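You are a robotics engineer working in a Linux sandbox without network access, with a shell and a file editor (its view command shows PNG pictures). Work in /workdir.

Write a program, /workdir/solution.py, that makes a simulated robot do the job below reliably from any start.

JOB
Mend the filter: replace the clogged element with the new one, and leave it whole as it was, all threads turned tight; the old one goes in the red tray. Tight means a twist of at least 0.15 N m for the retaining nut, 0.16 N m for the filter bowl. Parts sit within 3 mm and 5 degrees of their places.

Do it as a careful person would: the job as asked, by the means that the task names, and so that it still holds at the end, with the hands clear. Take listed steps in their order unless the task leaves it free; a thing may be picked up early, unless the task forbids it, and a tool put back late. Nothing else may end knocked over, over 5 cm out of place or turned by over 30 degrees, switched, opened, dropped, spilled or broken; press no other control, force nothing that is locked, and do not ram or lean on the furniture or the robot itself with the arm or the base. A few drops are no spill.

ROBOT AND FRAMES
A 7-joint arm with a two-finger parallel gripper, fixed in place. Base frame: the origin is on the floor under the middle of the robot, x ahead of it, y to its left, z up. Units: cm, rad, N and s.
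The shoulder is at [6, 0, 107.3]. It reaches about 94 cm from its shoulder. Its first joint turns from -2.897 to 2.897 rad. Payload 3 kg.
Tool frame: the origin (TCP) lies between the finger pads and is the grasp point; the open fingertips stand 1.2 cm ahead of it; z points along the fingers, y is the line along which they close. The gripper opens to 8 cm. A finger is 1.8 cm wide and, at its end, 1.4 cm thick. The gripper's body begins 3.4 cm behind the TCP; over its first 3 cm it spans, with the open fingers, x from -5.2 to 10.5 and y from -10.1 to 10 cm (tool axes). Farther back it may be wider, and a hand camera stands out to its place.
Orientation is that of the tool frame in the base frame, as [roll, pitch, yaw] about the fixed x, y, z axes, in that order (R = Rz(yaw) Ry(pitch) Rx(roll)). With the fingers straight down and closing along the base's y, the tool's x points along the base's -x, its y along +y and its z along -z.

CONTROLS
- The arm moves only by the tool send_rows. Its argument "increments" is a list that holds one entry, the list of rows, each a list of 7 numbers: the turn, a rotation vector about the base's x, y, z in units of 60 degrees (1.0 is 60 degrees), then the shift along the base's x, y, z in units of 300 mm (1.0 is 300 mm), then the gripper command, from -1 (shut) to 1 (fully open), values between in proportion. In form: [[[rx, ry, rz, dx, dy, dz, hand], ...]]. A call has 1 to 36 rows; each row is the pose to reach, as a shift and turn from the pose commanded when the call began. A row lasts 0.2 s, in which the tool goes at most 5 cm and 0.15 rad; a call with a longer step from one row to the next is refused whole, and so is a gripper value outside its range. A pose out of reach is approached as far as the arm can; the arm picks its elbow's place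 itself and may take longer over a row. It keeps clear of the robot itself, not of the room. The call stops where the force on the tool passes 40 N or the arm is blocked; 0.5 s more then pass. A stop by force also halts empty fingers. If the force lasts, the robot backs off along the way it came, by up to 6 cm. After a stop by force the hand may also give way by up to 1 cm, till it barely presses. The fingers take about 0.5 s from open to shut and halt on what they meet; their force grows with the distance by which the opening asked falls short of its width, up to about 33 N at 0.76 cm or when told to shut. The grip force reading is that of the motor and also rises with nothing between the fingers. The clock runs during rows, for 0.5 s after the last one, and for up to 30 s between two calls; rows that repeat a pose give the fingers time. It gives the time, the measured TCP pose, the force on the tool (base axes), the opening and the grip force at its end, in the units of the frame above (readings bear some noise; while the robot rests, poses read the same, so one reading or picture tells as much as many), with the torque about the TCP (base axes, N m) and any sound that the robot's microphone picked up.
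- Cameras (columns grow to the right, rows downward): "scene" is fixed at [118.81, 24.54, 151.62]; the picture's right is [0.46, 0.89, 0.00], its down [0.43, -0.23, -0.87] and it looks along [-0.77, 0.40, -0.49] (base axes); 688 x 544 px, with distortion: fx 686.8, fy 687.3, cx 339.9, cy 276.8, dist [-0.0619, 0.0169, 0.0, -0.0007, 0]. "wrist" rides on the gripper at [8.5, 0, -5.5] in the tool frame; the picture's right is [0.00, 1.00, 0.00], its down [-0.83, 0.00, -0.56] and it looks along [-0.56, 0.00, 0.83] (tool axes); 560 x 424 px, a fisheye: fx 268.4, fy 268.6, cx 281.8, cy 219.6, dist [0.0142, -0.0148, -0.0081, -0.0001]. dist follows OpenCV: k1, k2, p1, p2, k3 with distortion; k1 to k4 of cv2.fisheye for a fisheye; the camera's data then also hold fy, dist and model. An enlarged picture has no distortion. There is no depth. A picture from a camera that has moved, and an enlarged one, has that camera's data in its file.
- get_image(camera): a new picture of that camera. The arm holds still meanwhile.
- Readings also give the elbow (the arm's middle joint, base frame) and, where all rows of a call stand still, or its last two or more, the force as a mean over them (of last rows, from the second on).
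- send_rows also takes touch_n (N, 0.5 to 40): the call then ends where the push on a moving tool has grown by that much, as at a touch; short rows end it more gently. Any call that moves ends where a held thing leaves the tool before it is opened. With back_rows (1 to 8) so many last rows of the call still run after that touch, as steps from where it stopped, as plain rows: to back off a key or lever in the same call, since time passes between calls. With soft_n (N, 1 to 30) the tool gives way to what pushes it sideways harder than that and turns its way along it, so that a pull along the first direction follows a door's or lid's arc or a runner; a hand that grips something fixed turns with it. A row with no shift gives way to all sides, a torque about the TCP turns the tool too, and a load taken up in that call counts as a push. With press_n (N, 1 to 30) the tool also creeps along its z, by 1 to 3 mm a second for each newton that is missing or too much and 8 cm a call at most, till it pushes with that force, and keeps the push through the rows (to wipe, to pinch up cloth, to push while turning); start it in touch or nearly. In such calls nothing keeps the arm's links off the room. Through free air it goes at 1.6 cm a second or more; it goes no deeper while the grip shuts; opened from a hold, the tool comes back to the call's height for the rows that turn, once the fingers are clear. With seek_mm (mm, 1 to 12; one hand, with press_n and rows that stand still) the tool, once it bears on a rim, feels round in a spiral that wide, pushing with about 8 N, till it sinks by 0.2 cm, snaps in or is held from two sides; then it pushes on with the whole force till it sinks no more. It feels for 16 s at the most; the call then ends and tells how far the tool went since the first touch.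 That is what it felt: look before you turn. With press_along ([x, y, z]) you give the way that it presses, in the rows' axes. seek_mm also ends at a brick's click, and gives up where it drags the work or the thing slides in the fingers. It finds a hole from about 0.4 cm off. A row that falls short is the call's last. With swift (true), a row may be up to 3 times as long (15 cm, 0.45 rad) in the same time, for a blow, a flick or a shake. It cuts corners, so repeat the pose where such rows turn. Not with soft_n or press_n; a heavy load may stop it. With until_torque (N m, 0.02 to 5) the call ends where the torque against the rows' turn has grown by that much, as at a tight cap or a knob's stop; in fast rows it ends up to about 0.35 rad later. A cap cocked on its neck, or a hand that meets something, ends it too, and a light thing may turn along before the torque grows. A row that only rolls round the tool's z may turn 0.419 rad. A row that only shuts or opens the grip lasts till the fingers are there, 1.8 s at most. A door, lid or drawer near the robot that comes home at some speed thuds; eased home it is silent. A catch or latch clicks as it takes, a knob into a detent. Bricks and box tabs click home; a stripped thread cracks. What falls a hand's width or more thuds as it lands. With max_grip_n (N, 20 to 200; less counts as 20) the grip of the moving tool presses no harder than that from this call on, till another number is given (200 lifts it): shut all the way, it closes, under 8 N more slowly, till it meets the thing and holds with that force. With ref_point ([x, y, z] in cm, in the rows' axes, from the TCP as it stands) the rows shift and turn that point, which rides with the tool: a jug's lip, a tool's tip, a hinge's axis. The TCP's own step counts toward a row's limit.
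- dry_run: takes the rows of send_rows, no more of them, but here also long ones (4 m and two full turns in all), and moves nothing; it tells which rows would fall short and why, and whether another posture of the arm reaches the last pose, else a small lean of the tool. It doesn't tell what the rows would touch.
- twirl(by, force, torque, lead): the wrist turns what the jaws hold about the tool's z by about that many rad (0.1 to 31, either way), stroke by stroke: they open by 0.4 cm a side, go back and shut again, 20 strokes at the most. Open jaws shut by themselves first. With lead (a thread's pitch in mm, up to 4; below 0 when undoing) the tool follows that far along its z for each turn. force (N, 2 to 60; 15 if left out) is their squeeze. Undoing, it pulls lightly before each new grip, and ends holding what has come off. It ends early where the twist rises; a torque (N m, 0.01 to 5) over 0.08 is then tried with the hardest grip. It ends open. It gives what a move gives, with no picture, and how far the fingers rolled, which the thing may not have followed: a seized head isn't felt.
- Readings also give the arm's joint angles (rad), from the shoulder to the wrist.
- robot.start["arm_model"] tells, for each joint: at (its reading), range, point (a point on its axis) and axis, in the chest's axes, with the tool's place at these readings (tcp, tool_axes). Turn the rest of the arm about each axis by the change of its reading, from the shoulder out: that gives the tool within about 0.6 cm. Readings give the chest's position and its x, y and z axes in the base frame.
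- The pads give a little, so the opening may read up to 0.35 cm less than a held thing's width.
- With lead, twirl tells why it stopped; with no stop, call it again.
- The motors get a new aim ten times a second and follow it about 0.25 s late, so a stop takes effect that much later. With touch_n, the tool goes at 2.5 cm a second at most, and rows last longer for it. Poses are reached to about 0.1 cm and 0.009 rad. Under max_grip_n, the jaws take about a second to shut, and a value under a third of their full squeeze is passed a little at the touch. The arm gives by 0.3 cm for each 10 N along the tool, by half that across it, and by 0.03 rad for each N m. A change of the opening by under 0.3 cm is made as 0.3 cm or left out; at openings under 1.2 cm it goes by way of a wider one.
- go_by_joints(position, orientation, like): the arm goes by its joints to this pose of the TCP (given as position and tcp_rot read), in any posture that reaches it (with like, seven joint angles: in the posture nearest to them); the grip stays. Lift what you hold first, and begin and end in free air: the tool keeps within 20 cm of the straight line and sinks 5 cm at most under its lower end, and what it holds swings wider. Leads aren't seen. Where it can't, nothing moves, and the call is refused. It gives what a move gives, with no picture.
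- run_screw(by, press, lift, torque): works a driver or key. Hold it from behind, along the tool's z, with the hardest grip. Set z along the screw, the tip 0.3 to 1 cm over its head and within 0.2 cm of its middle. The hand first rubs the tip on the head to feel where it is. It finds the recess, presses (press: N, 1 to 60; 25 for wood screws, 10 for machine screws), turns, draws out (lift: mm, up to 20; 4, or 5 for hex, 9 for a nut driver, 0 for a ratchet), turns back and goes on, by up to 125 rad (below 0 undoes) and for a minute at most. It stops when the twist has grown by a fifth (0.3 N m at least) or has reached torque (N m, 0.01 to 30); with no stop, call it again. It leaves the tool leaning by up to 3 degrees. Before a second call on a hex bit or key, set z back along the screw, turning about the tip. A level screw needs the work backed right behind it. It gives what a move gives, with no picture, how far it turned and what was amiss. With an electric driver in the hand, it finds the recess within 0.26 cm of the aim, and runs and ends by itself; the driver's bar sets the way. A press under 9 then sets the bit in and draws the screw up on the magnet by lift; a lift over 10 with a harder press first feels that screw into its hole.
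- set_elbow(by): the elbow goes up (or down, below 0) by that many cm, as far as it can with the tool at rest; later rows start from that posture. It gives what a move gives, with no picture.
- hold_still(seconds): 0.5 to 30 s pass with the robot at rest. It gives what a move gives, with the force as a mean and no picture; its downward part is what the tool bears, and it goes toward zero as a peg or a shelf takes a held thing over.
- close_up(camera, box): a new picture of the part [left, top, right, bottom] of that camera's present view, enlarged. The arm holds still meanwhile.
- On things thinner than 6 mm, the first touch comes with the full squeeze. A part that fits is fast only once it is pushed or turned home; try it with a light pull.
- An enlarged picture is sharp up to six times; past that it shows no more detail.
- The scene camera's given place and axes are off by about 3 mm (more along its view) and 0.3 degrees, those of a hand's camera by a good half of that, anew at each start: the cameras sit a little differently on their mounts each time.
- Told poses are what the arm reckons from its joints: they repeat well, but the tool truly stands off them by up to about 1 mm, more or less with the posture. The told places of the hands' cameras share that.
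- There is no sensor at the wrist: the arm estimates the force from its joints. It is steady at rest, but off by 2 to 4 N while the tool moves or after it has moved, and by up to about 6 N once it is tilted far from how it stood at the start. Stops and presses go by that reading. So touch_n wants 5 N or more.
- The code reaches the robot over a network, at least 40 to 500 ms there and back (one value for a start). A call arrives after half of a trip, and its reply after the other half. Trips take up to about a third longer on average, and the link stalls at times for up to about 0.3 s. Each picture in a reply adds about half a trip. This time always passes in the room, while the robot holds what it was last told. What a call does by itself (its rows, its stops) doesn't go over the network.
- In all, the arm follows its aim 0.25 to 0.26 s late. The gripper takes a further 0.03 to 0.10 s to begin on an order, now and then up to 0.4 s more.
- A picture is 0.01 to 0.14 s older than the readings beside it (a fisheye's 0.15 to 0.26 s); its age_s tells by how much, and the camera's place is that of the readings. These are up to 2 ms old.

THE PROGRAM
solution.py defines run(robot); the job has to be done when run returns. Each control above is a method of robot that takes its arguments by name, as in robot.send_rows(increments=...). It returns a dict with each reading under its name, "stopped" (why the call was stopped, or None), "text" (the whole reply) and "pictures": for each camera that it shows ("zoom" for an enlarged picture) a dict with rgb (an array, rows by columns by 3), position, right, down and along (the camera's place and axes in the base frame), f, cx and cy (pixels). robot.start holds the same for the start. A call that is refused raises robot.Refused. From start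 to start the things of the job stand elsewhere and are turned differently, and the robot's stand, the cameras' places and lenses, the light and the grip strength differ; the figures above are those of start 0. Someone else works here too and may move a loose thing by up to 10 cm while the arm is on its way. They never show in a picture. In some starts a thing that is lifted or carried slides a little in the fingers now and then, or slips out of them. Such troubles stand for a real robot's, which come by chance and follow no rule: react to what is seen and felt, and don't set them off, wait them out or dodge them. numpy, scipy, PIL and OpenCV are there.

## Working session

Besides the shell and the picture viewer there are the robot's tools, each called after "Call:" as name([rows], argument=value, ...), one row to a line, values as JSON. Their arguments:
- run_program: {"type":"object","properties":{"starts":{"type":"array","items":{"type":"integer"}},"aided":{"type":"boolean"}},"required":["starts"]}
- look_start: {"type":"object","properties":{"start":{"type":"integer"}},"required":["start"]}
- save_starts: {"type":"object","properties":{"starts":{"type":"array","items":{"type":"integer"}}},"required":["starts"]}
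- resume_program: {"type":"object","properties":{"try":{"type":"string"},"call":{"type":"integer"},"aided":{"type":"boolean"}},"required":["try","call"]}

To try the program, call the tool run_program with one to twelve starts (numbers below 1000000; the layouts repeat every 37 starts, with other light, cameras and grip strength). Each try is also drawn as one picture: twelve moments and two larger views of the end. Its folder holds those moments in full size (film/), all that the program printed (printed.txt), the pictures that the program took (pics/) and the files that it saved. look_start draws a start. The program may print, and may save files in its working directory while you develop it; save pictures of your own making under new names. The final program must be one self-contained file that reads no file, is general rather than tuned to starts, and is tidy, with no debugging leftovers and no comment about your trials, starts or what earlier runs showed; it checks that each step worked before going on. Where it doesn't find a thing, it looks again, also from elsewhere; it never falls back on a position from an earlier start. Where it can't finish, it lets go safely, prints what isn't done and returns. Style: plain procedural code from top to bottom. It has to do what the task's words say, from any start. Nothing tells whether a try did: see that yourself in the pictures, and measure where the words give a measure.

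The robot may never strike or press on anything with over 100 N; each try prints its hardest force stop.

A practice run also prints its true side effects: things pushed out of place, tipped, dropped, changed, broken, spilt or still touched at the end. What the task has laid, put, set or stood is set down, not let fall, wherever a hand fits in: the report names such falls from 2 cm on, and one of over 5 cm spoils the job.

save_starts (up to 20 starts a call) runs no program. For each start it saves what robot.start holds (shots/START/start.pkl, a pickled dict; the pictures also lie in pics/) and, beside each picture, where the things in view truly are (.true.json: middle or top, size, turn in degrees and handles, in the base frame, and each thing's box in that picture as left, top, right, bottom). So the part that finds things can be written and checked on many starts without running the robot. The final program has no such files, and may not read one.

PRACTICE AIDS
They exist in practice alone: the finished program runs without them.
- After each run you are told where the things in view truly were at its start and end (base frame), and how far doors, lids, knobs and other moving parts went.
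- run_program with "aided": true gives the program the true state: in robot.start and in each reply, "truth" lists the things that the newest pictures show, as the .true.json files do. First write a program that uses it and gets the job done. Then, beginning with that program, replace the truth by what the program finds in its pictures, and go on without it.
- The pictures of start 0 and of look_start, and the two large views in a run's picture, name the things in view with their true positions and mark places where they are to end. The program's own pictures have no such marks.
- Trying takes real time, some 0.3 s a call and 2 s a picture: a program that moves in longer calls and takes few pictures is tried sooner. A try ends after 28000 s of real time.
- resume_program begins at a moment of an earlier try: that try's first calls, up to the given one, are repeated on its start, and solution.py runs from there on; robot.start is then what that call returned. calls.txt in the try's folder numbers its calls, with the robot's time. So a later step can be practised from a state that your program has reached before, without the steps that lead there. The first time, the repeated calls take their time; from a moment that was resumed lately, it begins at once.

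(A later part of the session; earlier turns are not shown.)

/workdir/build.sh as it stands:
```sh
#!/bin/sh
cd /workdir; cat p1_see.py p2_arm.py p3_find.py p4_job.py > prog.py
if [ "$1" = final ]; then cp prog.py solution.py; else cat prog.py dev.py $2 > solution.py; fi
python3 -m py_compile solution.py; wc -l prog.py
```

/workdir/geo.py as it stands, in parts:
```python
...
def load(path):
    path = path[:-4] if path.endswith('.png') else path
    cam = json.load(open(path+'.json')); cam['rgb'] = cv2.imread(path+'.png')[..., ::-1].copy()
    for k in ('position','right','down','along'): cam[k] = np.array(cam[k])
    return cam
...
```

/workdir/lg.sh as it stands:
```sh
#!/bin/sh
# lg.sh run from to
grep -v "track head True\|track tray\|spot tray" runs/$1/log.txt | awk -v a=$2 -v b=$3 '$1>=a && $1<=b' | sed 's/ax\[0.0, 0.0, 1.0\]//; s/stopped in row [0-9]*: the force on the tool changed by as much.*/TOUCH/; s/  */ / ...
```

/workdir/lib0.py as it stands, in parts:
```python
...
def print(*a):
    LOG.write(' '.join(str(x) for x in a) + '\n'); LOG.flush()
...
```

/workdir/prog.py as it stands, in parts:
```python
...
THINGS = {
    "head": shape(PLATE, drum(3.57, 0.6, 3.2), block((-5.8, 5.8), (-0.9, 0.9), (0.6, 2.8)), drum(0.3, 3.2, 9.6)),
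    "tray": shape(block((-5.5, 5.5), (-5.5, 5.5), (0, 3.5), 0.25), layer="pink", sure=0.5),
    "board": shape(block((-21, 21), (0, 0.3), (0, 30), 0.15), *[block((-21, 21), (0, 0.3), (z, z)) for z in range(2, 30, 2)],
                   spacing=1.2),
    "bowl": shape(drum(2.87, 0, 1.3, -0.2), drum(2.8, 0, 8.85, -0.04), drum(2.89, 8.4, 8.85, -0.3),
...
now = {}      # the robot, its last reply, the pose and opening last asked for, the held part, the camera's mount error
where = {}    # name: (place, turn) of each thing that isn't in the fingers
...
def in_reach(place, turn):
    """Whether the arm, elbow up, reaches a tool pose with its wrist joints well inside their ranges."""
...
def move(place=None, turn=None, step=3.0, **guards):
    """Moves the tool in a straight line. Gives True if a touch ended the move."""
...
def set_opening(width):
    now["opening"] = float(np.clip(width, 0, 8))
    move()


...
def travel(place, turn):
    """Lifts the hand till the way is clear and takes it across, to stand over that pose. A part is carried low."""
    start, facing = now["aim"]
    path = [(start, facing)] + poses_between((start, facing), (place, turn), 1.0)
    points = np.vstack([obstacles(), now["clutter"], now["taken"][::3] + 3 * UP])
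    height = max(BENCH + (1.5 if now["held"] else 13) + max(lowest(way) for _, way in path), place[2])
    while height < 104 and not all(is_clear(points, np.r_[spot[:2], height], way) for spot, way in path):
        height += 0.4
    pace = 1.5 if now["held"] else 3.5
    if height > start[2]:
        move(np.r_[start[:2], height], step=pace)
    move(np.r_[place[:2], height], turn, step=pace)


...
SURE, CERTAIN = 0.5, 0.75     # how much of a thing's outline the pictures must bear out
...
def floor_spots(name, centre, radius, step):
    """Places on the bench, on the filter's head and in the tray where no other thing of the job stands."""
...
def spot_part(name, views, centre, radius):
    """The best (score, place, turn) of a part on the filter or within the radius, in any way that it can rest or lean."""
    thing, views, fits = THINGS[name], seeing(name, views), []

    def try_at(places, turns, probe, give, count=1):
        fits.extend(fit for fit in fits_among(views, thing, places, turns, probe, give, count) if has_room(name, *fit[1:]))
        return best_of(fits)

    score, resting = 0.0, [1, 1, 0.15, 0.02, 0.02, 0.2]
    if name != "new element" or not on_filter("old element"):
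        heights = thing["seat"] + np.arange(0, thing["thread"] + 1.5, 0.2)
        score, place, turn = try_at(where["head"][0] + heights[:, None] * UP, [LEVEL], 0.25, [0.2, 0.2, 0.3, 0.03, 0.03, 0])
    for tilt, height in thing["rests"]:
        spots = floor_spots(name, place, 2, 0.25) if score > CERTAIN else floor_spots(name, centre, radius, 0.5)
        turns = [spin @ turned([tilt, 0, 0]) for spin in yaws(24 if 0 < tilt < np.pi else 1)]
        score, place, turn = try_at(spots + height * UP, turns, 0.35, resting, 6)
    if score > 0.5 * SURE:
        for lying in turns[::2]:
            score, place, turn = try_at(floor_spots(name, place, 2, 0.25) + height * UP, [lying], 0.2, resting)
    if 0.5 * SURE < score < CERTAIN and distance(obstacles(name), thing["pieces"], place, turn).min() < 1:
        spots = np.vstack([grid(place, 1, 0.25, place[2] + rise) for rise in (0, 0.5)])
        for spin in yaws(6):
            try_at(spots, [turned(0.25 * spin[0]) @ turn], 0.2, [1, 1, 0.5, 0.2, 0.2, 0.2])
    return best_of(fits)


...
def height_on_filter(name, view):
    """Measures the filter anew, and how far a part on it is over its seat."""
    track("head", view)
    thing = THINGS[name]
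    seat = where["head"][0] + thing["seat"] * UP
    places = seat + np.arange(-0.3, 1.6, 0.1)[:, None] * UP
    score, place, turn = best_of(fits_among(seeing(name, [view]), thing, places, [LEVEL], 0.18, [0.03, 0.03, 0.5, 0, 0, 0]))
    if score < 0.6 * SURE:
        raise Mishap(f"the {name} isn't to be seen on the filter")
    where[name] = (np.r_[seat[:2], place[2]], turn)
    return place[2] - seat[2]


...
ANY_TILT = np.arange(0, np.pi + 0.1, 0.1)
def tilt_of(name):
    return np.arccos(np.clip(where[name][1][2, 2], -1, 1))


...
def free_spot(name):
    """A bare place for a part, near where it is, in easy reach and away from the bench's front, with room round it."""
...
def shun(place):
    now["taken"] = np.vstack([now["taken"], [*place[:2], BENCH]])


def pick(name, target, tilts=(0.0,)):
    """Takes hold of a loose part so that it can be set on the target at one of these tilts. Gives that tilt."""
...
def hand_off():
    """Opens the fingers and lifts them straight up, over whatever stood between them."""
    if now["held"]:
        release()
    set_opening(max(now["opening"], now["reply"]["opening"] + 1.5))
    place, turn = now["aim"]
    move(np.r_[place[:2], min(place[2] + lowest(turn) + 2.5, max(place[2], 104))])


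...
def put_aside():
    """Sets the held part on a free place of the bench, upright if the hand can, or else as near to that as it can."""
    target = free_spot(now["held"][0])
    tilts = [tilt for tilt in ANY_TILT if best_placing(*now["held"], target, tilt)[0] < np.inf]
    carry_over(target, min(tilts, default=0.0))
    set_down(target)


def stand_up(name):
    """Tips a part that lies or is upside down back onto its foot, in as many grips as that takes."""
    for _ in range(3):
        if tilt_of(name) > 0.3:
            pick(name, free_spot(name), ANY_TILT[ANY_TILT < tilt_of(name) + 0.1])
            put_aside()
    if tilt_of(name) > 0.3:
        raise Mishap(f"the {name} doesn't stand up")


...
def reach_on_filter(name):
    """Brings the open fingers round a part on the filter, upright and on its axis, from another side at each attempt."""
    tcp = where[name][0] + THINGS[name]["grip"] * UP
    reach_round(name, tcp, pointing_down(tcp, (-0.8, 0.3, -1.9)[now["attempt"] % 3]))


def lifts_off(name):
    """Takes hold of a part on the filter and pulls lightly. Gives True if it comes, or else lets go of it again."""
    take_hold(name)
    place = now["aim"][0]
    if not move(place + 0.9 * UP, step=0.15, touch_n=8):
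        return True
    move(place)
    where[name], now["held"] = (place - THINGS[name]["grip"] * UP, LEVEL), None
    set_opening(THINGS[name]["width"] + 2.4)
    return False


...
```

```bash
cd /workdir && ./lg.sh 031_start44 50 100 260; echo ...; ./lg.sh 031_start44 790 860 260; echo; ./lg.sh 031_start43 1035 1075 200; echo; ./lg.sh 031_start60 550 570 200
```

```text
 56.0 height bowl -0.00 0.81 true [19.7,73.0,82.7] tilt 0 yaw 0.0
 57.3 height bowl -0.03 0.81 true [19.7,73.0,82.7] tilt 0 yaw 0.0
 58.7 height bowl -0.04 0.80 true [19.7,73.0,82.7] tilt 0 yaw 0.0
 62.2 reached bowl [19.67,73.16,87.65]
 63.1 * twirl (19.64 73.16 87.81) op 4.26 F (0.00 -0.60 0.40) T 0.02 q3 0.2 q7 -0.7 el 122 the force on the tool passed its limit at 40 N (the readings fingers rolled: 0.0 strokes: 0
 67.8 height bowl -0.06 0.83 true [19.7,73.0,82.7] tilt 0 yaw 0.0
 69.2 height bowl -0.05 0.80 true [19.7,73.0,82.7] tilt 0 yaw 0.0
 70.5 height bowl -0.04 0.80 true [19.7,73.0,82.7] tilt 0 yaw 0.0
 74.0 reached bowl [19.69,73.18,87.58]
...
 793.5 held bowl ([-0.05,-0.0,5.57] ax[0.0,0.0,-1.0]) score 0.92 ([19.62,73.23,89.85] ax[-0.01,0.0,1.0]) true [19.7,73.1,89.9] tilt 0 yaw 20.0
 799.0 held bowl ([-0.07,-0.0,5.57] ax[0.0,0.0,-1.0]) score 0.95 ([19.76,73.27,84.46] ax[-0.01,0.0,1.0]) true [19.9,73.1,84.5] tilt 0 yaw 20.0
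 802.9 * send_rows (19.67 73.14 88.83) op 3.28 F (-0.30 0.80 0.40) T 0.08 q3 0.4 q7 -0.5 el 122 TOUCH
 802.9 lower gap -0.01
 805.2 height bowl 0.59 0.82 true [19.7,73.0,83.3] tilt 0 yaw 20.0
 807.9 height bowl 0.56 0.86 true [19.7,73.0,83.3] tilt 0 yaw 20.0
 809.3 height bowl 0.58 0.84 true [19.7,73.0,83.3] tilt 0 yaw 20.0
 810.7 height bowl 0.58 0.86 true [19.7,73.0,83.3] tilt 0 yaw 20.0
 814.1 reached bowl [19.65,73.2,88.27]
 815.1 * twirl (19.60 73.22 88.41) op 3.31 F (-3.50 2.00 1.10) T 0.14 q3 0.4 q7 -0.6 el 122 the force on the tool passed its limit at 40 N (the readings fingers rolled: 0.0 strokes: 0
 817.6 height bowl 0.56 0.81 true [19.7,73.0,83.3] tilt 0 yaw 20.0
 820.1 height bowl 0.57 0.85 true [19.7,73.0,83.3] tilt 0 yaw 20.0
 821.4 height bowl 0.57 0.88 true [19.7,73.0,83.3] tilt 0 yaw 20.0
 822.8 height bowl 0.57 0.86 true [19.7,73.0,83.3] tilt 0 yaw 20.0
 826.4 reached bowl [19.7,73.16,88.28]

1036.2 * twirl (19.51 78.15 87.75) op 5.10 F (1.00 0.30 -0.40) T 0.08 q3 0.3 q7 -0.6 el 114 the twist at the wrist rose to the torque asked for fingers rolled: 0.017 strokes: 2
1048.5 * twirl (19.51 78.18 87.76) op 5.08 F (-0.50 0.90 -0.90) T 0.00 q3 0.3 q7 -0.4 el 114 the twist at the wrist rose to the torque asked for fingers rolled: 0.035 strokes: 2
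1051.4 > check_tray old element
1053.2 * send_rows (19.47 78.00 101.83) op 6.60 F (-0.10 -0.10 -0.80) T 0.01 q3 0.3 q7 -0.5 el 114 out of reach,approached as far as the arm can: row 4 (row 4: the arm is stretched; short by 2.1 cm an
1053.2 ! check_tray Mishap("a pose was out of the arm's reach")
1053.2 > recover old element
1055.6 * send_rows (19.50 77.79 102.89) op 8.00 F (0.40 -0.80 -0.90) T -0.04 q3 0.3 q7 -0.5 el 114 out of reach,approached as far as the arm can: row 1 (row 1: the arm is stretched; short by 1.2 cm an
1055.6 ! recover Mishap("a pose was out of the arm's reach")
1055.6 > recover old element
1058.2 > find old element [4.44,79.26,77.02]
1073.4 spot old element (0.95 [4.45,79.33,77.02] ax[0.0,-0.01,1.0]) true [4.7,79.2,77.0] tilt 0 yaw 150.0
1073.4 > check_tray old element

 552.8 reached new element [55.99,63.15,78.49]
 557.0 hold None 3.91 37.30
 559.0 * send_rows (55.93 63.15 84.60) op 0.00 F (0.70 1.60 -2.00) T -0.14 q3 0.3 q7 -1.8 el 113 stopped in row 5: the held thing left the tool; the commande
 559.0 ! put_on Mishap('the new element slipped out of the fingers')
 559.0 > recover new element
 561.8 > find new element [55.86,63.17,82.77]
 563.9 * send_rows (55.81 63.04 102.88) op 1.50 F (0.10 2.10 -1.20) T -0.05 q3 0.3 q7 -1.9 el 114 out of reach,approached as far as the arm can: row 5 (row 5: the arm is stretched; short by 1.1 cm and
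 563.9 ! find Mishap("a pose was out of the arm's reach")
 563.9 ! recover Mishap("a pose was out of the arm's reach")
 563.9 > recover new element
 566.5 > find new element [29.61,72.96,74.02]
```

```bash
cd /workdir && ls runs/031_start44; grep -n twirl runs/031_start44/calls.txt | head -5 | cut -c1-400; grep -l "passed its limit" runs/*/log.txt | wc -l; grep -h "passed its limit" runs/0[12]*/log.txt runs/03*/log.txt | sed 's/  */ /g' | cut -c1-150 | tail -20; python3 - <<'E'
import json,glob,numpy as np
rs=[]
for f in sorted(glob.glob('shots/*/pics/*scene.true.json')):
    t=json.load(open(f)); t=t if isinstance(t,list) else t.get('things',t)
    for o in t:
        if o['name']=='filter bowl':
            c=o.get('centre') or o.get('top'); rs.append((round(float(np.hypot(c[0]-6,c[1])),1),f.split('/')[1]))
print(sorted(rs)[-10:],len(rs))
E
```

```text
calls.txt
film
film.png
log.txt
pics
printed.txt
shots.pkl
solution.py
28:28 63.1 s twirl
40:40 138.2 s twirl
58:58 184.4 s twirl
81:81 280.4 s twirl
95:95 360.8 s twirl
5
roll | t: 103.5 p: [24.71, 67.99, 84.26] r: [3.136, 0.002, -0.648] force: [-1.3, 0.6, 0.5] ft_torque: [0.13, -0.13, -0.06] opening: 2.51 finger_force:
 485.6 * send_rows (36.80 58.10 75.85) op 2.52 F (1.20 0.40 -0.70) T 0.06 q3 0.2 q7 -0.0 el 124 stopped in row 1: the force on the tool passed its lim
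 485.6 ! put_on Trouble("the arm didn't get where it was sent (stopped in row 1: the force on the tool passed its limit at 40 N (the readings are from
 156.9 * send_rows (34.77 73.07 88.27) op 3.27 F (-0.70 0.10 0.20) T -0.06 q3 0.3 q7 -0.7 el 117 stopped in row 1: the force on the tool passed its li
 244.0 * send_rows (34.86 73.07 88.40) op 3.27 F (-0.60 0.80 0.90) T 0.00 q3 0.1 q7 0.3 el 117 stopped in row 1: the force on the tool passed its limi
1259.9 * send_rows (69.65 -14.71 81.28) op 4.88 F (-0.20 -0.30 0.60) T 0.02 q3 -0.8 q7 0.8 el 122 stopped in row 19: the force on the tool passed its 
1390.2 * send_rows (69.79 -14.64 81.32) op 4.88 F (1.20 0.50 0.00) T 0.11 q3 -0.9 q7 0.9 el 121 stopped in row 16: the force on the tool passed its li
1494.4 * send_rows (69.74 -14.86 81.01) op 4.88 F (0.20 0.00 0.40) T -0.11 q3 -0.2 q7 -2.1 el 126 stopped in row 2: the force on the tool passed its l
 63.1 * twirl (19.64 73.16 87.81) op 4.26 F (0.00 -0.60 0.40) T 0.02 q3 0.2 q7 -0.7 el 122 the force on the tool passed its limit at 40 N (the reading
 815.1 * twirl (19.60 73.22 88.41) op 3.31 F (-3.50 2.00 1.10) T 0.14 q3 0.4 q7 -0.6 el 122 the force on the tool passed its limit at 40 N (the readin
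[(75.4, '18'), (75.4, '19'), (75.4, '25'), (76.8, '2'), (76.8, '23'), (76.8, '35'), (78.4, '26'), (78.5, '22'), (79.2, '29'), (79.2, '6')] 37
```

```bash
cd /workdir && cp prog.py bak/prog_031.py && python3 - <<'E'
import re
def sub(f,a,b):
    s=open(f).read(); assert s.count(a)==1,(f,a,s.count(a)); open(f,'w').write(s.replace(a,b))
sub('p3_find.py','''        spots = floor_spots(name, place, 2, 0.25) if score > CERTAIN else floor_spots(name, centre, radius, 0.5)
''','''        spots = floor_spots(name, place, 2, 0.25) if score > thing["sure"] + 0.12 else floor_spots(name, centre, radius, 0.5)
''')
sub('p2_arm.py','''    if height > start[2]:
        move(np.r_[start[:2], height], step=pace)
''','''    lift = height if in_reach(np.r_[start[:2], height], facing) else min(height, 96)
    if lift > start[2]:
        move(np.r_[start[:2], lift], step=pace)
''')
sub('p4_job.py','max(place[2], 104))])','max(place[2], 96))])')
sub('p4_job.py','''    for _ in range(3):
        if tilt_of(name) > 0.3:
            pick(name, free_spot(name), ANY_TILT[ANY_TILT < tilt_of(name) + 0.1])
            put_aside()
    if tilt_of(name) > 0.3:
        raise''','''    thing = THINGS[name]
    rights_itself = ANY_TILT < 0.9 * np.arctan2(thing["pieces"][0]["radius"], thing["origin"])
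    for _ in range(3):
        if tilt_of(name) > 0.3:
            pick(name, free_spot(name), ANY_TILT[rights_itself | ((ANY_TILT > 1.5) & (ANY_TILT < tilt_of(name) + 0.1))])
            put_aside()
    if tilt_of(name) > 0.3:
        shun(where[name][0])
        raise''')
sub('p4_job.py','''(-0.8, 0.3, -1.9)[now["attempt"] % 3]))
''','''(-0.8, 0.3, -1.9)[now["attempt"] % 3]))
    set_opening(THINGS[name]["width"] + 1.0)
''')
sub('p4_job.py','''LEVEL), None
    set_opening(THINGS[name]["width"] + 2.4)''','''LEVEL), None
    set_opening(THINGS[name]["width"] + 1.0)''')
E
grep -n "CERTAIN" p*.py; cat reg.py | head -40
```

```text
p3_find.py:5:SURE, CERTAIN = 0.5, 0.75     # how much of a thing's outline the pictures must bear out
p3_find.py:141:    if 0.5 * SURE < score < CERTAIN and distance(obstacles(name), thing["pieces"], place, turn).min() < 1:
prog.py:515:SURE, CERTAIN = 0.5, 0.75     # how much of a thing's outline the pictures must bear out
prog.py:645:        spots = floor_spots(name, place, 2, 0.25) if score > CERTAIN else floor_spots(name, centre, radius, 0.5)
prog.py:651:    if 0.5 * SURE < score < CERTAIN and distance(obstacles(name), thing["pieces"], place, turn).min() < 1:
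import sys,time,collections
from shots import *
last=[0]
_bo=M.best_of
def bo(f):
    r=_bo(f); last[0]=r[0]; return r
M.best_of=bo
res=collections.defaultdict(list)
for d in sys.argv[1:]:
    S=[s for s in shots(d) if s['camera']=='wrist']
    tr=next(s['truth']['filter bowl']['centre'] for s in S if 'filter bowl' in s['truth']); axis=np.r_[tr[:2],74]
    views=seeing('head',[enter(d,s) for s in S[:4]]); mount=np.zeros(6)
    _,p,R=search(views,FILTER,grid(axis+[1.2,.7,0],22,0.5),yaws(18,np.pi),0.4,1)[0]
    p,R=refine(views,FILTER,p,R,[1,1,0,0,0,0.1],0.6,mount=mount)
    res['FILTER'].append((fine_match([remounted(v,mount) for v in views],FILTER,p,R),np.linalg.norm(p-axis),0,d))
    for s in S[8::2]:
        if 'head' not in s['where']: continue
        v=enter(d,s); tcp=tool_pose()[0]; tag='%s@%.1f'%(d[5:],s['reply']['time_s'])
        if np.linalg.norm((tcp-axis)[:2])<3:
            track('head',v); res['head'].append((last[0],np.linalg.norm((where['head'][0]-axis)[:2]),0,tag))
        if s['held']:
            n=s['held'][0]; t=s['truth'].get(N[n])
            if t:
                measure_held(v); e=held_pose(*tool_pose())[0]-t['centre']; res['held '+n].append((last[0],np.linalg.norm(e[:2]),e[2],tag))
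            continue
        for n in PARTS&where.keys():
            t=s['truth'].get(N[n])
            if not t or np.linalg.norm(where[n][0]-t['centre'])>1.2 or np.linalg.norm((tcp-where[n][0])[:2])>3.5 or tcp[2]>97: continue
            if on_filter(n):
                if any(on_filter(o) and THINGS[o]['seat']+THINGS[o]['origin']>THINGS[n]['seat']+THINGS[n]['origin'] for o in PARTS): continue
                try: height_on_filter(n,v)
                except Mishap: pass
                k='on '+n
            else: track(n,v); k='loose '+n
            e=where[n][0]-t['centre']; res[k].append((last[0],np.linalg.norm(e[:2]),e[2],tag))
for k,r in sorted(res.items()):
    a=np.array([x[:3] for x in r]); print('%-18s'%k,len(r),'score',np.percentile(a[:,0],[0,10,50]).round(2),'xy',np.percentile(a[:,1],[50,90,100]).round(2),'dz',np.percentile(a[:,2],[0,50,100]).round(2),r[a[:,0].argmin()][3],r[a[:,1].argmax()][3])
```

View /workdir/start0/pics/000_scene.png

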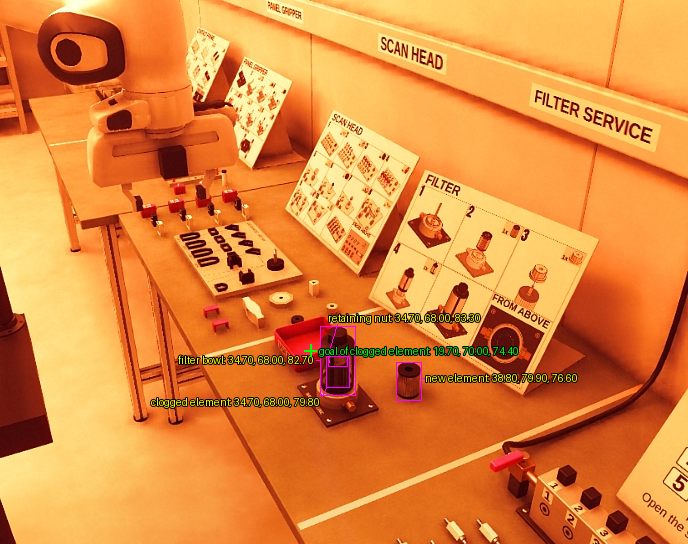

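```bash
cd /workdir && python3 - <<'E'
def sub(f,a,b):
    s=open(f).read(); assert s.count(a)==1,(f,a,s.count(a)); open(f,'w').write(s.replace(a,b))
sub('p3_find.py','''        spots = floor_spots(name, place, 2, 0.25) if score > thing["sure"] + 0.12 else floor_spots(name, centre, radius, 0.5)
''','''        located = score > max(CERTAIN, thing["sure"] + 0.1)
        spots = floor_spots(name, place, 2, 0.25) if located else floor_spots(name, centre, radius, 0.5)
''')
E
./build.sh
```

```text
1120 prog.py
```

Call:
run_program(starts=[41,54,56,65,66,67,68,69,70,71,72,73], aided=true)

```text
start 41: the program ran to its end; ended at 1034 s after 329 calls; force stops 0; side effects: none; picture: runs/032_start41/film.png
truly, at the start (base frame, cm): new element middle [51.7, 61.7, 76.6], turned 127.0 degrees; retaining nut middle [34.7, 68.0, 83.3], turned 0.0 degrees; filter bowl middle [34.7, 68.0, 82.7], turned 0.0 degrees; clogged element middle [34.7, 68.0, 79.8], turned 0.0 degrees; red tray top [19.7, 70.0, 74.4], turned -180.0 degrees
truly, at the end (base frame, cm): new element middle [34.7, 68.0, 79.8], turned 143.0 degrees; retaining nut middle [34.7, 68.0, 83.3], turned -152.0 degrees; filter bowl middle [34.7, 68.0, 82.7], turned -164.0 degrees; clogged element middle [19.7, 70.0, 77.0], turned 119.0 degrees; red tray top [19.7, 70.0, 74.4], turned 180.0 degrees; waste tray middle [19.7, 70.0, 75.7], turned 0.0 degrees; lens clip middle [4.5, 57.0, 74.9], turned 0.0 degrees; long scan lens middle [3.5, 64.5, 75.3], turned 0.0 degrees; clamp ring middle [9.0, 72.0, 74.4], turned -180.0 degrees; lens clip middle [-1.5, 57.0, 74.9], turned 0.0 degrees; rotor nut middle [9.0, 80.0, 74.8], turned 0.0 degrees; polygon mirror middle [0.5, 72.0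, 74.6], turned 0.0 degrees; beam sensor middle [0.5, 80.0, 75.5], turned 0.0 degrees; leaflet middle [38.8, 87.9, 87.3], turned 2.0 degrees
truly, parts that move: air supply lever turns from 0 (shut) to 90 (open) degrees: 0 at the start, 0 to 0 on the way, 0 at the end
The filter is mended: new element in, nut and bowl tight, old element in the tray.

start 54: the program ran to its end; ended at 992 s after 330 calls; force stops 0; side effects: none; picture: runs/032_start54/film.png
truly, at the start (base frame, cm): new element middle [42.2, 63.6, 76.6], turned -104.0 degrees; retaining nut middle [29.7, 68.0, 83.3], turned 0.0 degrees; filter bowl middle [29.7, 68.0, 82.7], turned 0.0 degrees; clogged element middle [29.7, 68.0, 79.8], turned 0.0 degrees; red tray top [14.7, 70.0, 74.4], turned 180.0 degrees; waste tray middle [14.7, 70.0, 75.7], turned 0.0 degrees
truly, at the end (base frame, cm): new element middle [29.7, 68.0, 79.8], turned -104.0 degrees; retaining nut middle [29.7, 68.0, 83.3], turned -156.0 degrees; filter bowl middle [29.7, 68.0, 82.7], turned 40.0 degrees; clogged element middle [14.9, 70.1, 77.0], turned 135.0 degrees; red tray top [14.7, 70.0, 74.4], turned 180.0 degrees; waste tray middle [14.7, 70.0, 75.7], turned 0.0 degrees; lens clip middle [-0.5, 57.0, 74.9], turned 0.0 degrees; long scan lens middle [-1.5, 64.5, 75.3], turned 0.0 degrees; clamp ring middle [4.0, 72.0, 74.4], turned 180.0 degrees; lens clip middle [-6.5, 57.0, 74.9], turned 0.0 degrees; rotor nut middle [4.0, 80.0, 74.8], turned 0.0 degrees; polygon mirror middle [-4.5, 72.0, 74.6], turned 0.0 degrees; beam sensor middle [-4.5, 80.0, 75.5], turned 0.0 degrees; leaflet middle [31.5, 91.6, 87.3], turned -2.0 degrees
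truly, parts that move: air supply lever turns from 0 (shut) to 90 (open) degrees: 0 at the start, 0 to 0 on the way, 0 at the end
The filter is mended: new element in, nut and bowl tight, old element in the tray.

start 56: the program ran to its end; ended at 1043 s after 325 calls; force stops 0; side effects: none; picture: runs/032_start56/film.png
truly, at the start (base frame, cm): new element middle [39.3, 72.1, 76.6], turned -156.0 degrees; retaining nut middle [24.7, 73.0, 83.3], turned 0.0 degrees; filter bowl middle [24.7, 73.0, 82.7], turned 0.0 degrees; clogged element middle [24.7, 73.0, 79.8], turned 0.0 degrees; red tray top [9.7, 75.0, 74.4], turned 180.0 degrees
truly, at the end (base frame, cm): new element middle [24.7, 73.0, 79.8], turned -156.0 degrees; retaining nut middle [24.7, 73.0, 83.3], turned -114.0 degrees; filter bowl middle [24.7, 73.0, 82.7], turned -70.0 degrees; clogged element middle [9.6, 75.0, 77.0], turned 150.0 degrees; red tray top [9.7, 75.0, 74.4], turned 180.0 degrees; waste tray middle [9.7, 75.0, 75.7], turned 0.0 degrees; lens clip middle [-5.5, 62.0, 74.9], turned 0.0 degrees; long scan lens middle [-6.5, 69.5, 75.3], turned 0.0 degrees; clamp ring middle [-1.0, 77.0, 74.4], turned 180.0 degrees; lens clip middle [-11.5, 62.0, 74.9], turned 0.0 degrees; polygon mirror middle [-9.5, 77.0, 74.6], turned 0.0 degrees; rotor nut middle [-1.0, 85.0, 74.8], turned 0.0 degrees; beam sensor middle [-9.5, 85.0, 75.5], turned 0.0 degrees
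truly, parts that move: air supply lever turns from 0 (shut) to 90 (open) degrees: 0 at the start, 0 to 0 on the way, 0 at the end
The filter is mended: new element in, nut and bowl tight, old element in the tray.

start 65: the program ran to its end; ended at 981 s after 329 calls; force stops 0; side effects: none; picture: runs/032_start65/film.png
truly, at the start (base frame, cm): new element middle [17.3, 80.5, 76.6], turned 83.0 degrees; retaining nut middle [19.7, 68.0, 83.3], turned 0.0 degrees; filter bowl middle [19.7, 68.0, 82.7], turned 0.0 degrees; clogged element middle [19.7, 68.0, 79.8], turned 0.0 degrees; red tray top [36.1, 70.0, 74.4], turned -120.0 degrees; lens clip middle [-10.5, 57.0, 74.9], turned 0.0 degrees; lens clip middle [-16.5, 57.0, 74.9], turned 0.0 degrees; long scan lens middle [-11.5, 64.5, 75.3], turned 0.0 degrees; clamp ring middle [-6.0, 72.0, 74.4], turned 180.0 degrees
truly, at the end (base frame, cm): new element middle [19.7, 68.0, 79.8], turned 8.0 degrees; retaining nut middle [19.7, 68.0, 83.3], turned 70.0 degrees; filter bowl middle [19.7, 68.0, 82.7], turned 16.0 degrees; clogged element middle [36.1, 70.0, 77.0], turned -16.0 degrees; red tray top [36.1, 70.0, 74.4], turned -120.0 degrees; waste tray middle [36.1, 70.0, 75.7], turned 60.0 degrees; hose plug middle [53.3, 61.4, 74.7], turned -88.0 degrees; air supply lever middle [51.2, 79.0, 81.7], turned to 0.0 degrees (shut 0.0, open 90.0); hose plug middle [55.7, 57.5, 74.7], turned -88.0 degrees; hose plug middle [53.3, 69.2, 74.7], turned -88.0 degrees; hose plug middle [55.7, 65.3, 74.7], turned -88.0 degrees; hose plug middle [55.7, 73.1, 74.7], turned -88.0 degrees
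truly, parts that move: air supply lever turns from 0 (shut) to 90 (open) degrees: 0 at the start, 0 to 0 on the way, 0 at the end
The filter is mended: new element in, nut and bowl tight, old element in the tray.

start 66: the program ran to its end; ended at 976 s after 330 calls; force stops 0; side effects: none; picture: runs/032_start66/film.png
truly, at the start (base frame, cm): new element middle [25.2, 66.1, 76.6], turned 127.0 degrees; retaining nut middle [19.7, 78.0, 83.3], turned 0.0 degrees; filter bowl middle [19.7, 78.0, 82.7], turned 0.0 degrees; clogged element middle [19.7, 78.0, 79.8], turned 0.0 degrees; red tray top [4.7, 80.0, 74.4], turned -180.0 degrees; lens clip middle [-16.5, 67.0, 74.9], turned 0.0 degrees
truly, at the end (base frame, cm): new element middle [19.7, 78.0, 79.8], turned 123.0 degrees; retaining nut middle [19.7, 78.0, 83.3], turned -20.0 degrees; filter bowl middle [19.7, 78.0, 82.7], turned 10.0 degrees; clogged element middle [4.7, 79.3, 77.0], turned 150.0 degrees; red tray top [4.7, 80.0, 74.4], turned -180.0 degrees; lens clip middle [-10.5, 67.0, 74.9], turned 0.0 degrees; waste tray middle [4.7, 80.0, 75.7], turned 0.0 degrees; long scan lens middle [-11.5, 74.5, 75.3], turned 0.0 degrees; lens clip middle [-16.5, 67.0, 74.9], turned 0.0 degrees; clamp ring middle [-6.0, 82.0, 74.4], turned -180.0 degrees; polygon mirror middle [-14.5, 82.0, 74.6], turned 0.0 degrees; rotor nut middle [-6.0, 90.0, 74.8], turned 0.0 degrees; beam sensor middle [-14.5, 90.0, 75.5], turned 0.0 degrees
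truly, parts that move: air supply lever turns from 0 (shut) to 90 (open) degrees: 0 at the start, 0 to 0 on the way, 0 at the end
The filter is mended: new element in, nut and bowl tight, old element in the tray.

start 67: the program ran to its end; ended at 1006 s after 348 calls; force stops 0; side effects: none; picture: runs/032_start67/film.png
truly, at the start (base frame, cm): new element middle [56.7, 45.9, 76.6], turned 46.0 degrees; retaining nut middle [48.0, 50.3, 83.3], turned -90.0 degrees; filter bowl middle [48.0, 50.3, 82.7], turned -90.0 degrees; clogged element middle [48.0, 50.3, 79.8], turned -90.0 degrees; red tray top [50.0, 65.3, 74.4], turned 90.0 degrees
truly, at the end (base frame, cm): new element middle [48.0, 50.3, 79.8], turned 76.0 degrees; retaining nut middle [48.0, 50.3, 83.3], turned -168.0 degrees; filter bowl middle [48.0, 50.3, 82.7], turned 48.0 degrees; clogged element middle [50.1, 65.6, 77.0], turned -91.0 degrees; red tray top [50.0, 65.4, 74.4], turned 90.0 degrees; waste tray middle [50.0, 65.4, 75.7], turned -90.0 degrees; leaflet middle [73.6, 56.1, 87.3], turned -87.0 degrees; clamp ring middle [52.0, 76.0, 74.4], turned 90.0 degrees; lens clip middle [37.0, 80.5, 74.9], turned -90.0 degrees; long scan lens middle [44.5, 81.5, 75.3], turned -90.0 degrees; rotor nut middle [60.0, 76.0, 74.8], turned -90.0 degrees
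truly, parts that move: air supply lever turns from 0 (shut) to 90 (open) degrees: 0 at the start, 0 to 0 on the way, 0 at the end
The filter is mended: new element in, nut and bowl tight, old element in the tray.

start 68: the program ran to its end; ended at 1026 s after 368 calls; force stops 0; side effects: none; picture: runs/032_start68/film.png
truly, at the start (base frame, cm): new element middle [74.3, 27.2, 76.6], turned 157.0 degrees; retaining nut middle [63.0, 35.3, 83.3], turned -90.0 degrees; filter bowl middle [63.0, 35.3, 82.7], turned -90.0 degrees; clogged element middle [63.0, 35.3, 79.8], turned -90.0 degrees; red tray top [65.0, 50.3, 74.4], turned 90.0 degrees; hose plug middle [52.5, -0.7, 74.7], turned -178.0 degrees; hose plug middle [56.4, 1.7, 74.7], turned -178.0 degrees; hose plug middle [60.3, -0.7, 74.7], turned -178.0 degrees
truly, at the end (base frame, cm): new element middle [63.0, 35.3, 79.8], turned 98.0 degrees; retaining nut middle [63.0, 35.3, 83.3], turned -1.0 degrees; filter bowl middle [63.0, 35.3, 82.7], turned -59.0 degrees; clogged element middle [65.0, 50.3, 77.0], turned -90.0 degrees; red tray top [65.0, 50.3, 74.4], turned 90.0 degrees; waste tray middle [65.0, 50.3, 75.7], turned -90.0 degrees; lens clip middle [52.0, 65.5, 74.9], turned -90.0 degrees; clamp ring middle [67.0, 61.0, 74.4], turned 90.0 degrees; long scan lens middle [59.5, 66.5, 75.3], turned -90.0 degrees; rotor nut middle [75.0, 61.0, 74.8], turned -90.0 degrees; lens clip middle [52.0, 71.5, 74.9], turned -90.0 degrees; polygon mirror middle [67.0, 69.5, 74.6], turned -90.0 degrees; leaflet middle [92.7, 38.3, 87.3], turned -80.0 degrees
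truly, parts that move: air supply lever turns from 0 (shut) to 90 (open) degrees: 0 at the start, 0 to 0 on the way, 0 at the end
Trying again, as the new element isn't where it was.
Trying again, as the bowl slipped out of the fingers.
The filter is mended: new element in, nut and bowl tight, old element in the tray.

start 69: the program ran to its end; ended at 1004 s after 345 calls; force stops 0; side effects: none; picture: runs/032_start69/film.png
truly, at the start (base frame, cm): new element middle [48.7, 66.6, 76.6], turned 73.0 degrees; retaining nut middle [34.7, 63.0, 83.3], turned 0.0 degrees; filter bowl middle [34.7, 63.0, 82.7], turned 0.0 degrees; clogged element middle [34.7, 63.0, 79.8], turned 0.0 degrees; red tray top [19.7, 65.0, 74.4], turned -180.0 degrees
truly, at the end (base frame, cm): new element middle [34.7, 63.1, 79.8], turned 61.0 degrees; retaining nut middle [34.7, 63.0, 83.3], turned 2.0 degrees; filter bowl middle [34.7, 63.0, 82.7], turned 44.0 degrees; clogged element middle [19.6, 65.1, 77.0], turned 0.0 degrees; red tray top [19.7, 65.0, 74.4], turned -180.0 degrees; waste tray middle [19.7, 65.0, 75.7], turned 0.0 degrees; clamp ring middle [9.0, 67.0, 74.4], turned -180.0 degrees; long scan lens middle [3.5, 59.5, 75.3], turned 0.0 degrees; lens clip middle [4.5, 52.0, 74.9], turned 0.0 degrees; rotor nut middle [9.0, 75.0, 74.8], turned 0.0 degrees; polygon mirror middle [0.5, 67.0, 74.6], turned 0.0 degrees; lens clip middle [-1.5, 52.0, 74.9], turned 0.0 degrees; beam sensor middle [0.5, 75.0, 75.5], turned 0.0 degrees; leaflet middle [30.3, 98.6, 87.3], turned -13.0 degrees
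truly, parts that move: air supply lever turns from 0 (shut) to 90 (open) degrees: 0 at the start, 0 to 0 on the way, 0 at the end
Trying again, as the new element isn't where it was.
The filter is mended: new element in, nut and bowl tight, old element in the tray.

start 70: the program ran to its end; ended at 984 s after 328 calls; force stops 0; side effects: none; picture: runs/032_start70/film.png
truly, at the start (base frame, cm): new element middle [31.9, 54.8, 76.6], turned 117.0 degrees; retaining nut middle [14.7, 68.0, 83.3], turned 0.0 degrees; filter bowl middle [14.7, 68.0, 82.7], turned 0.0 degrees; clogged element middle [14.7, 68.0, 79.8], turned 0.0 degrees; red tray top [-0.3, 70.0, 74.4], turned 180.0 degrees; lens clip middle [-15.5, 57.0, 74.9], turned 0.0 degrees; lens clip middle [-21.5, 57.0, 74.9], turned 0.0 degrees; long scan lens middle [-16.5, 64.5, 75.3], turned 0.0 degrees; clamp ring middle [-11.0, 72.0, 74.4], turned 180.0 degrees; waste tray middle [-0.3, 70.0, 75.7], turned 0.0 degrees; polygon mirror middle [-19.5, 72.0, 74.6], turned 0.0 degrees
truly, at the end (base frame, cm): new element middle [14.7, 68.0, 79.8], turned 131.0 degrees; retaining nut middle [14.7, 68.0, 83.3], turned -98.0 degrees; filter bowl middle [14.7, 68.0, 82.7], turned 28.0 degrees; clogged element middle [-0.1, 70.0, 77.0], turned 0.0 degrees; red tray top [-0.3, 70.0, 74.4], turned 180.0 degrees; waste tray middle [-0.3, 70.0, 75.7], turned 0.0 degrees; lens clip middle [-15.5, 57.0, 74.9], turned 0.0 degrees; clamp ring middle [-11.0, 72.0, 74.4], turned 180.0 degrees; long scan lens middle [-16.5, 64.5, 75.3], turned 0.0 degrees; rotor nut middle [-11.0, 80.0, 74.8], turned 0.0 degrees; lens clip middle [-21.5, 57.0, 74.9], turned 0.0 degrees; polygon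 mirror middle [-19.5, 72.0, 74.6], turned 0.0 degrees; beam sensor middle [-19.5, 80.0, 75.5], turned 0.0 degrees; leaflet middle [7.7, 95.0, 87.3], turned 5.0 degrees
truly, parts that move: air supply lever turns from 0 (shut) to 90 (open) degrees: 0 at the start, 0 to 0 on the way, 0 at the end
The filter is mended: new element in, nut and bowl tight, old element in the tray.

start 71: the program ran to its end; ended at 1024 s after 337 calls; force stops 0; side effects: none; picture: runs/032_start71/film.png
truly, at the start (base frame, cm): new element middle [37.8, 68.8, 76.6], turned -35.0 degrees; retaining nut middle [14.7, 68.0, 83.3], turned 0.0 degrees; filter bowl middle [14.7, 68.0, 82.7], turned 0.0 degrees; clogged element middle [14.7, 68.0, 79.8], turned 0.0 degrees; red tray top [-0.3, 70.0, 74.4], turned 180.0 degrees
truly, at the end (base frame, cm): new element middle [14.7, 68.0, 79.8], turned -95.0 degrees; retaining nut middle [14.7, 68.0, 83.3], turned 6.0 degrees; filter bowl middle [14.7, 68.0, 82.7], turned 27.0 degrees; clogged element middle [-0.3, 70.1, 77.0], turned 0.0 degrees; red tray top [-0.3, 70.0, 74.4], turned 180.0 degrees; waste tray middle [-0.3, 70.0, 75.7], turned 0.0 degrees; lens clip middle [-15.5, 57.0, 74.9], turned 0.0 degrees; clamp ring middle [-11.0, 72.0, 74.4], turned 180.0 degrees; long scan lens middle [-16.5, 64.5, 75.3], turned 0.0 degrees; rotor nut middle [-11.0, 80.0, 74.8], turned 0.0 degrees; lens clip middle [-21.5, 57.0, 74.9], turned 0.0 degrees; polygon mirror middle [-19.5, 72.0, 74.6], turned 0.0 degrees; beam sensor middle [-19.5, 80.0, 75.5], turned 0.0 degrees
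truly, parts that move: air supply lever turns from 0 (shut) to 90 (open) degrees: 0 at the start, 0 to 0 on the way, 0 at the end
The filter is mended: new element in, nut and bowl tight, old element in the tray.

start 72: the program ran to its end; ended at 1130 s after 347 calls; force stops 0; side effects: none; picture: runs/032_start72/film.png
truly, at the start (base frame, cm): new element middle [50.9, 64.8, 76.6], turned -144.0 degrees; retaining nut middle [29.7, 73.0, 83.3], turned 0.0 degrees; filter bowl middle [29.7, 73.0, 82.7], turned 0.0 degrees; clogged element middle [29.7, 73.0, 79.8], turned 0.0 degrees; red tray top [14.7, 75.0, 74.4], turned -180.0 degrees; lens clip middle [-0.5, 62.0, 74.9], turned 0.0 degrees; lens clip middle [-6.5, 62.0, 74.9], turned 0.0 degrees
truly, at the end (base frame, cm): new element middle [29.7, 73.0, 79.8], turned -129.0 degrees; retaining nut middle [29.7, 73.0, 83.3], turned 180.0 degrees; filter bowl middle [29.7, 73.0, 82.7], turned 25.0 degrees; clogged element middle [14.7, 75.1, 77.0], turned 135.0 degrees; red tray top [14.7, 75.0, 74.4], turned 180.0 degrees; lens clip middle [-0.5, 62.0, 74.9], turned 0.0 degrees; waste tray middle [14.7, 75.0, 75.7], turned 0.0 degrees; long scan lens middle [-1.5, 69.5, 75.3], turned 0.0 degrees; clamp ring middle [4.0, 77.0, 74.4], turned -180.0 degrees; lens clip middle [-6.5, 62.0, 74.9], turned 0.0 degrees; polygon mirror middle [-4.5, 77.0, 74.6], turned 0.0 degrees; rotor nut middle [4.0, 85.0, 74.8], turned 0.0 degrees; beam sensor middle [-4.5, 85.0, 75.5], turned 0.0 degrees
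truly, parts that move: air supply lever turns from 0 (shut) to 90 (open) degrees: 0 at the start, 0 to 0 on the way, 0 at the end
Trying again, as the new element isn't where it was.
The filter is mended: new element in, nut and bowl tight, old element in the tray.

start 73: the program ran to its end; ended at 927 s after 331 calls; force stops 0; side effects: none; picture: runs/032_start73/film.png
truly, at the start (base frame, cm): new element middle [33.3, 61.1, 76.6], turned 52.0 degrees; retaining nut middle [19.7, 68.0, 83.3], turned 0.0 degrees; filter bowl middle [19.7, 68.0, 82.7], turned 0.0 degrees; clogged element middle [19.7, 68.0, 79.8], turned 0.0 degrees; red tray top [4.7, 70.0, 74.4], turned -180.0 degrees; lens clip middle [-10.5, 57.0, 74.9], turned 0.0 degrees; long scan lens middle [-11.5, 64.5, 75.3], turned 0.0 degrees; lens clip middle [-16.5, 57.0, 74.9], turned 0.0 degrees; waste tray middle [4.7, 70.0, 75.7], turned 0.0 degrees; clamp ring middle [-6.0, 72.0, 74.4], turned -180.0 degrees; polygon mirror middle [-14.5, 72.0, 74.6], turned 0.0 degrees
truly, at the end (base frame, cm): new element middle [19.8, 68.0, 79.8], turned 51.0 degrees; retaining nut middle [19.7, 68.0, 83.3], turned 15.0 degrees; filter bowl middle [19.7, 68.0, 82.7], turned 31.0 degrees; clogged element middle [4.8, 70.0, 77.0], turned 0.0 degrees; red tray top [4.7, 70.0, 74.4], turned -180.0 degrees; waste tray middle [4.7, 70.0, 75.7], turned 0.0 degrees; lens clip middle [-10.5, 57.0, 74.9], turned 0.0 degrees; clamp ring middle [-6.0, 72.0, 74.4], turned -180.0 degrees; long scan lens middle [-11.5, 64.5, 75.3], turned 0.0 degrees; rotor nut middle [-6.0, 80.0, 74.8], turned 0.0 degrees; lens clip middle [-16.5, 57.0, 74.9], turned 0.0 degrees; polygon mirror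 middle [-14.5, 72.0, 74.6], turned 0.0 degrees; beam sensor middle [-14.5, 80.0, 75.5], turned 0.0 degrees; leaflet middle [20.2, 93.7, 87.3], turned 20.0 degrees
truly, parts that move: air supply lever turns from 0 (shut) to 90 (open) degrees: 0 at the start, 0 to 0 on the way, 0 at the end
The filter is mended: new element in, nut and bowl tight, old element in the tray.
```

```bash
cd /workdir && for d in runs/032_*; do echo "$d: $(grep -c twirl $d/log.txt) twirls, torque-stops $(grep twirl $d/log.txt | grep -c 'rose to the torque'), cracks $(grep -c -i crack $d/log.txt), thuds $(grep -c -i thud $d/log.txt), reach $(grep -c 'out of reach' $d/log.txt)"; done; grep twirl runs/032_start68/log.txt | sed 's/  */ /g' | cut -c1-200; awk 'length>125' prog.py | wc -l; awk '{print length}' prog.py | sort -n | tail -1; python3 -m pyflakes prog.py 2>&1 | head
```

```text
runs/032_start41: 14 twirls, torque-stops 5, cracks 0, thuds 0, reach 0
runs/032_start54: 14 twirls, torque-stops 5, cracks 0, thuds 0, reach 0
runs/032_start56: 14 twirls, torque-stops 5, cracks 0, thuds 0, reach 0
runs/032_start65: 14 twirls, torque-stops 6, cracks 0, thuds 0, reach 0
runs/032_start66: 14 twirls, torque-stops 5, cracks 0, thuds 0, reach 0
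runs/032_start67: 14 twirls, torque-stops 6, cracks 0, thuds 0, reach 0
runs/032_start68: 14 twirls, torque-stops 5, cracks 0, thuds 0, reach 0
runs/032_start69: 14 twirls, torque-stops 5, cracks 0, thuds 0, reach 0
runs/032_start70: 14 twirls, torque-stops 5, cracks 0, thuds 0, reach 0
runs/032_start71: 14 twirls, torque-stops 5, cracks 0, thuds 0, reach 0
runs/032_start72: 14 twirls, torque-stops 6, cracks 0, thuds 0, reach 0
runs/032_start73: 14 twirls, torque-stops 5, cracks 0, thuds 0, reach 0
 129.8 * twirl (62.95 35.25 88.25) op 5.09 F (0.00 0.00 1.00) T 0.01 q3 0.8 q7 -3.4 el 126 fingers rolled: -15.533 strokes: 6
 174.0 * twirl (62.97 35.33 88.82) op 3.31 F (0.10 -1.30 -1.00) T -0.05 q3 0.8 q7 -3.4 el 126 it has come off its thread and is still held fingers rolled: -6.109 strokes: 3
 267.0 * twirl (62.94 35.21 84.62) op 3.88 F (-0.70 -1.10 -0.10) T 0.13 q3 0.8 q7 -3.3 el 124 fingers rolled: -15.533 strokes: 6
 347.2 * twirl (62.97 35.28 84.84) op 3.94 F (-0.30 0.20 0.80) T 0.05 q3 0.8 q7 -3.4 el 124 fingers rolled: -15.533 strokes: 6
 411.9 * twirl (62.93 35.31 85.47) op 2.50 F (-0.10 -1.60 -2.60) T 0.02 q3 0.8 q7 -3.4 el 124 it has come off its thread and is still held fingers rolled: -12.392 strokes: 5
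 647.6 * twirl (63.00 35.26 84.65) op 3.92 F (-2.50 0.30 0.50) T 0.13 q3 -0.3 q7 2.1 el 127 fingers rolled: 18.675 strokes: 7
 726.9 * twirl (62.99 35.33 84.38) op 3.88 F (-1.50 -1.30 1.60) T 0.15 q3 -0.2 q7 2.0 el 127 fingers rolled: 18.675 strokes: 7
 757.8 * twirl (63.00 35.33 84.34) op 3.90 F (-1.20 -0.60 0.50) T 0.12 q3 0.1 q7 -0.2 el 127 the twist at the wrist rose to the torque asked for fingers rolled: 0.384 strokes: 2
 783.2 * twirl (62.96 35.29 84.33) op 3.88 F (-1.30 1.00 -0.10) T 0.15 q3 0.2 q7 -0.6 el 127 the twist at the wrist rose to the torque asked for fingers rolled: 0.017 strokes: 2
 789.0 * twirl (62.95 35.30 84.32) op 3.88 F (-0.80 -0.90 -0.90) T 0.02 q3 0.1 q7 -0.1 el 127 fingers rolled: 0.593 strokes: 1
 935.2 * twirl (62.98 35.32 87.75) op 5.11 F (-0.60 -0.70 1.30) T 0.03 q3 -0.3 q7 2.1 el 128 fingers rolled: 17.628 strokes: 7
 963.8 * twirl (62.99 35.30 87.71) op 5.09 F (-0.20 -0.20 -1.30) T 0.05 q3 -0.2 q7 1.5 el 128 the twist at the wrist rose to the torque asked for fingers rolled: 1.117 strokes: 3
 989.4 * twirl (63.05 35.31 87.66) op 5.09 F (-2.30 -0.90 -0.60) T -0.03 q3 -0.0 q7 0.4 el 129 the twist at the wrist rose to the torque asked for fingers rolled: 0.017 strokes: 2
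1001.1 * twirl (63.07 35.30 87.66) op 5.11 F (-1.90 -0.60 -0.30) T 0.03 q3 -0.1 q7 0.6 el 129 the twist at the wrist rose to the torque asked for fingers rolled: 0.017 strokes: 2
5
136
python3.13: No module named pyflakes
```

```bash
cd /workdir && ./lg.sh 032_start68 0 1100 170 | grep -A22 "slipped" | head -40
```

```text
 807.2 ! put_on Mishap('the bowl slipped out of the fingers')
 807.2 ! screw_on Mishap('the bowl slipped out of the fingers')
 807.2 > recover bowl
 809.6 > find bowl [63.09,19.31,86.17]
 824.5 spot bowl (0.89 [63.42,19.16,79.49] ax[-0.0,-0.0,1.0]) true [63.4,19.2,79.5] tilt 0 yaw -75.0
 824.5 > screw_on bowl
 824.5 > put_on bowl
 824.5 > stand_up bowl
 824.5 grip [63.4,19.15,84.49] ax[0.0,0.0,-1.0] roll -0.73 tilt 0.00
 836.7 track bowl True 0.73 ([63.43,19.13,79.49] ax[-0.0,-0.0,1.0]) true [63.4,19.2,79.5] tilt 0 yaw -75.0
 837.9 track bowl True 0.73 ([63.43,19.13,79.49] ax[-0.0,-0.0,1.0]) true [63.4,19.2,79.5] tilt 0 yaw -75.0
 840.4 track bowl True 0.69 ([63.43,19.15,79.49] ax[-0.0,-0.0,1.0]) true [63.4,19.2,79.5] tilt 0 yaw -75.0
 843.6 reached bowl [63.4,19.11,84.48]
 846.6 hold None 3.29 23.00
 852.3 held bowl ([-0.04,-0.04,5.02] ax[0.0,0.0,-1.0]) score 0.88 ([63.04,35.31,90.39] ax[-0.01,0.0,1.0]) true [63.0,35.3,90.4] tilt 0 yaw -61.0
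 855.7 held bowl ([-0.07,-0.02,5.03] ax[0.0,0.0,-1.0]) score 0.90 ([63.07,35.35,84.48] ax[-0.01,0.0,1.0]) true [63.0,35.3,84.5] tilt 0 yaw -61.0
 859.5 * send_rows (62.95 35.26 88.33) op 3.29 F (-0.60 -1.80 1.80) T 0.04 q3 0.2 q7 -0.7 el 129 TOUCH
 859.5 lower gap 0.04
 861.9 height bowl 0.61 0.76 true [63.0,35.3,83.3] tilt 0 yaw -61.0
 866.1 height bowl 0.58 0.94 true [63.0,35.3,83.3] tilt 0 yaw -61.0
 867.2 height bowl 0.58 0.94 true [63.0,35.3,83.3] tilt 0 yaw -61.0
 868.4 height bowl 0.58 0.94 true [63.0,35.3,83.3] tilt 0 yaw -61.0
 871.6 reached bowl [63.06,35.35,88.29]
 935.2 * twirl (62.98 35.32 87.75) op 5.11 F (-0.60 -0.70 1.30) T 0.03 q3 -0.3 q7 2.1 el 128 fingers rolled: 17.628 strokes: 7
```

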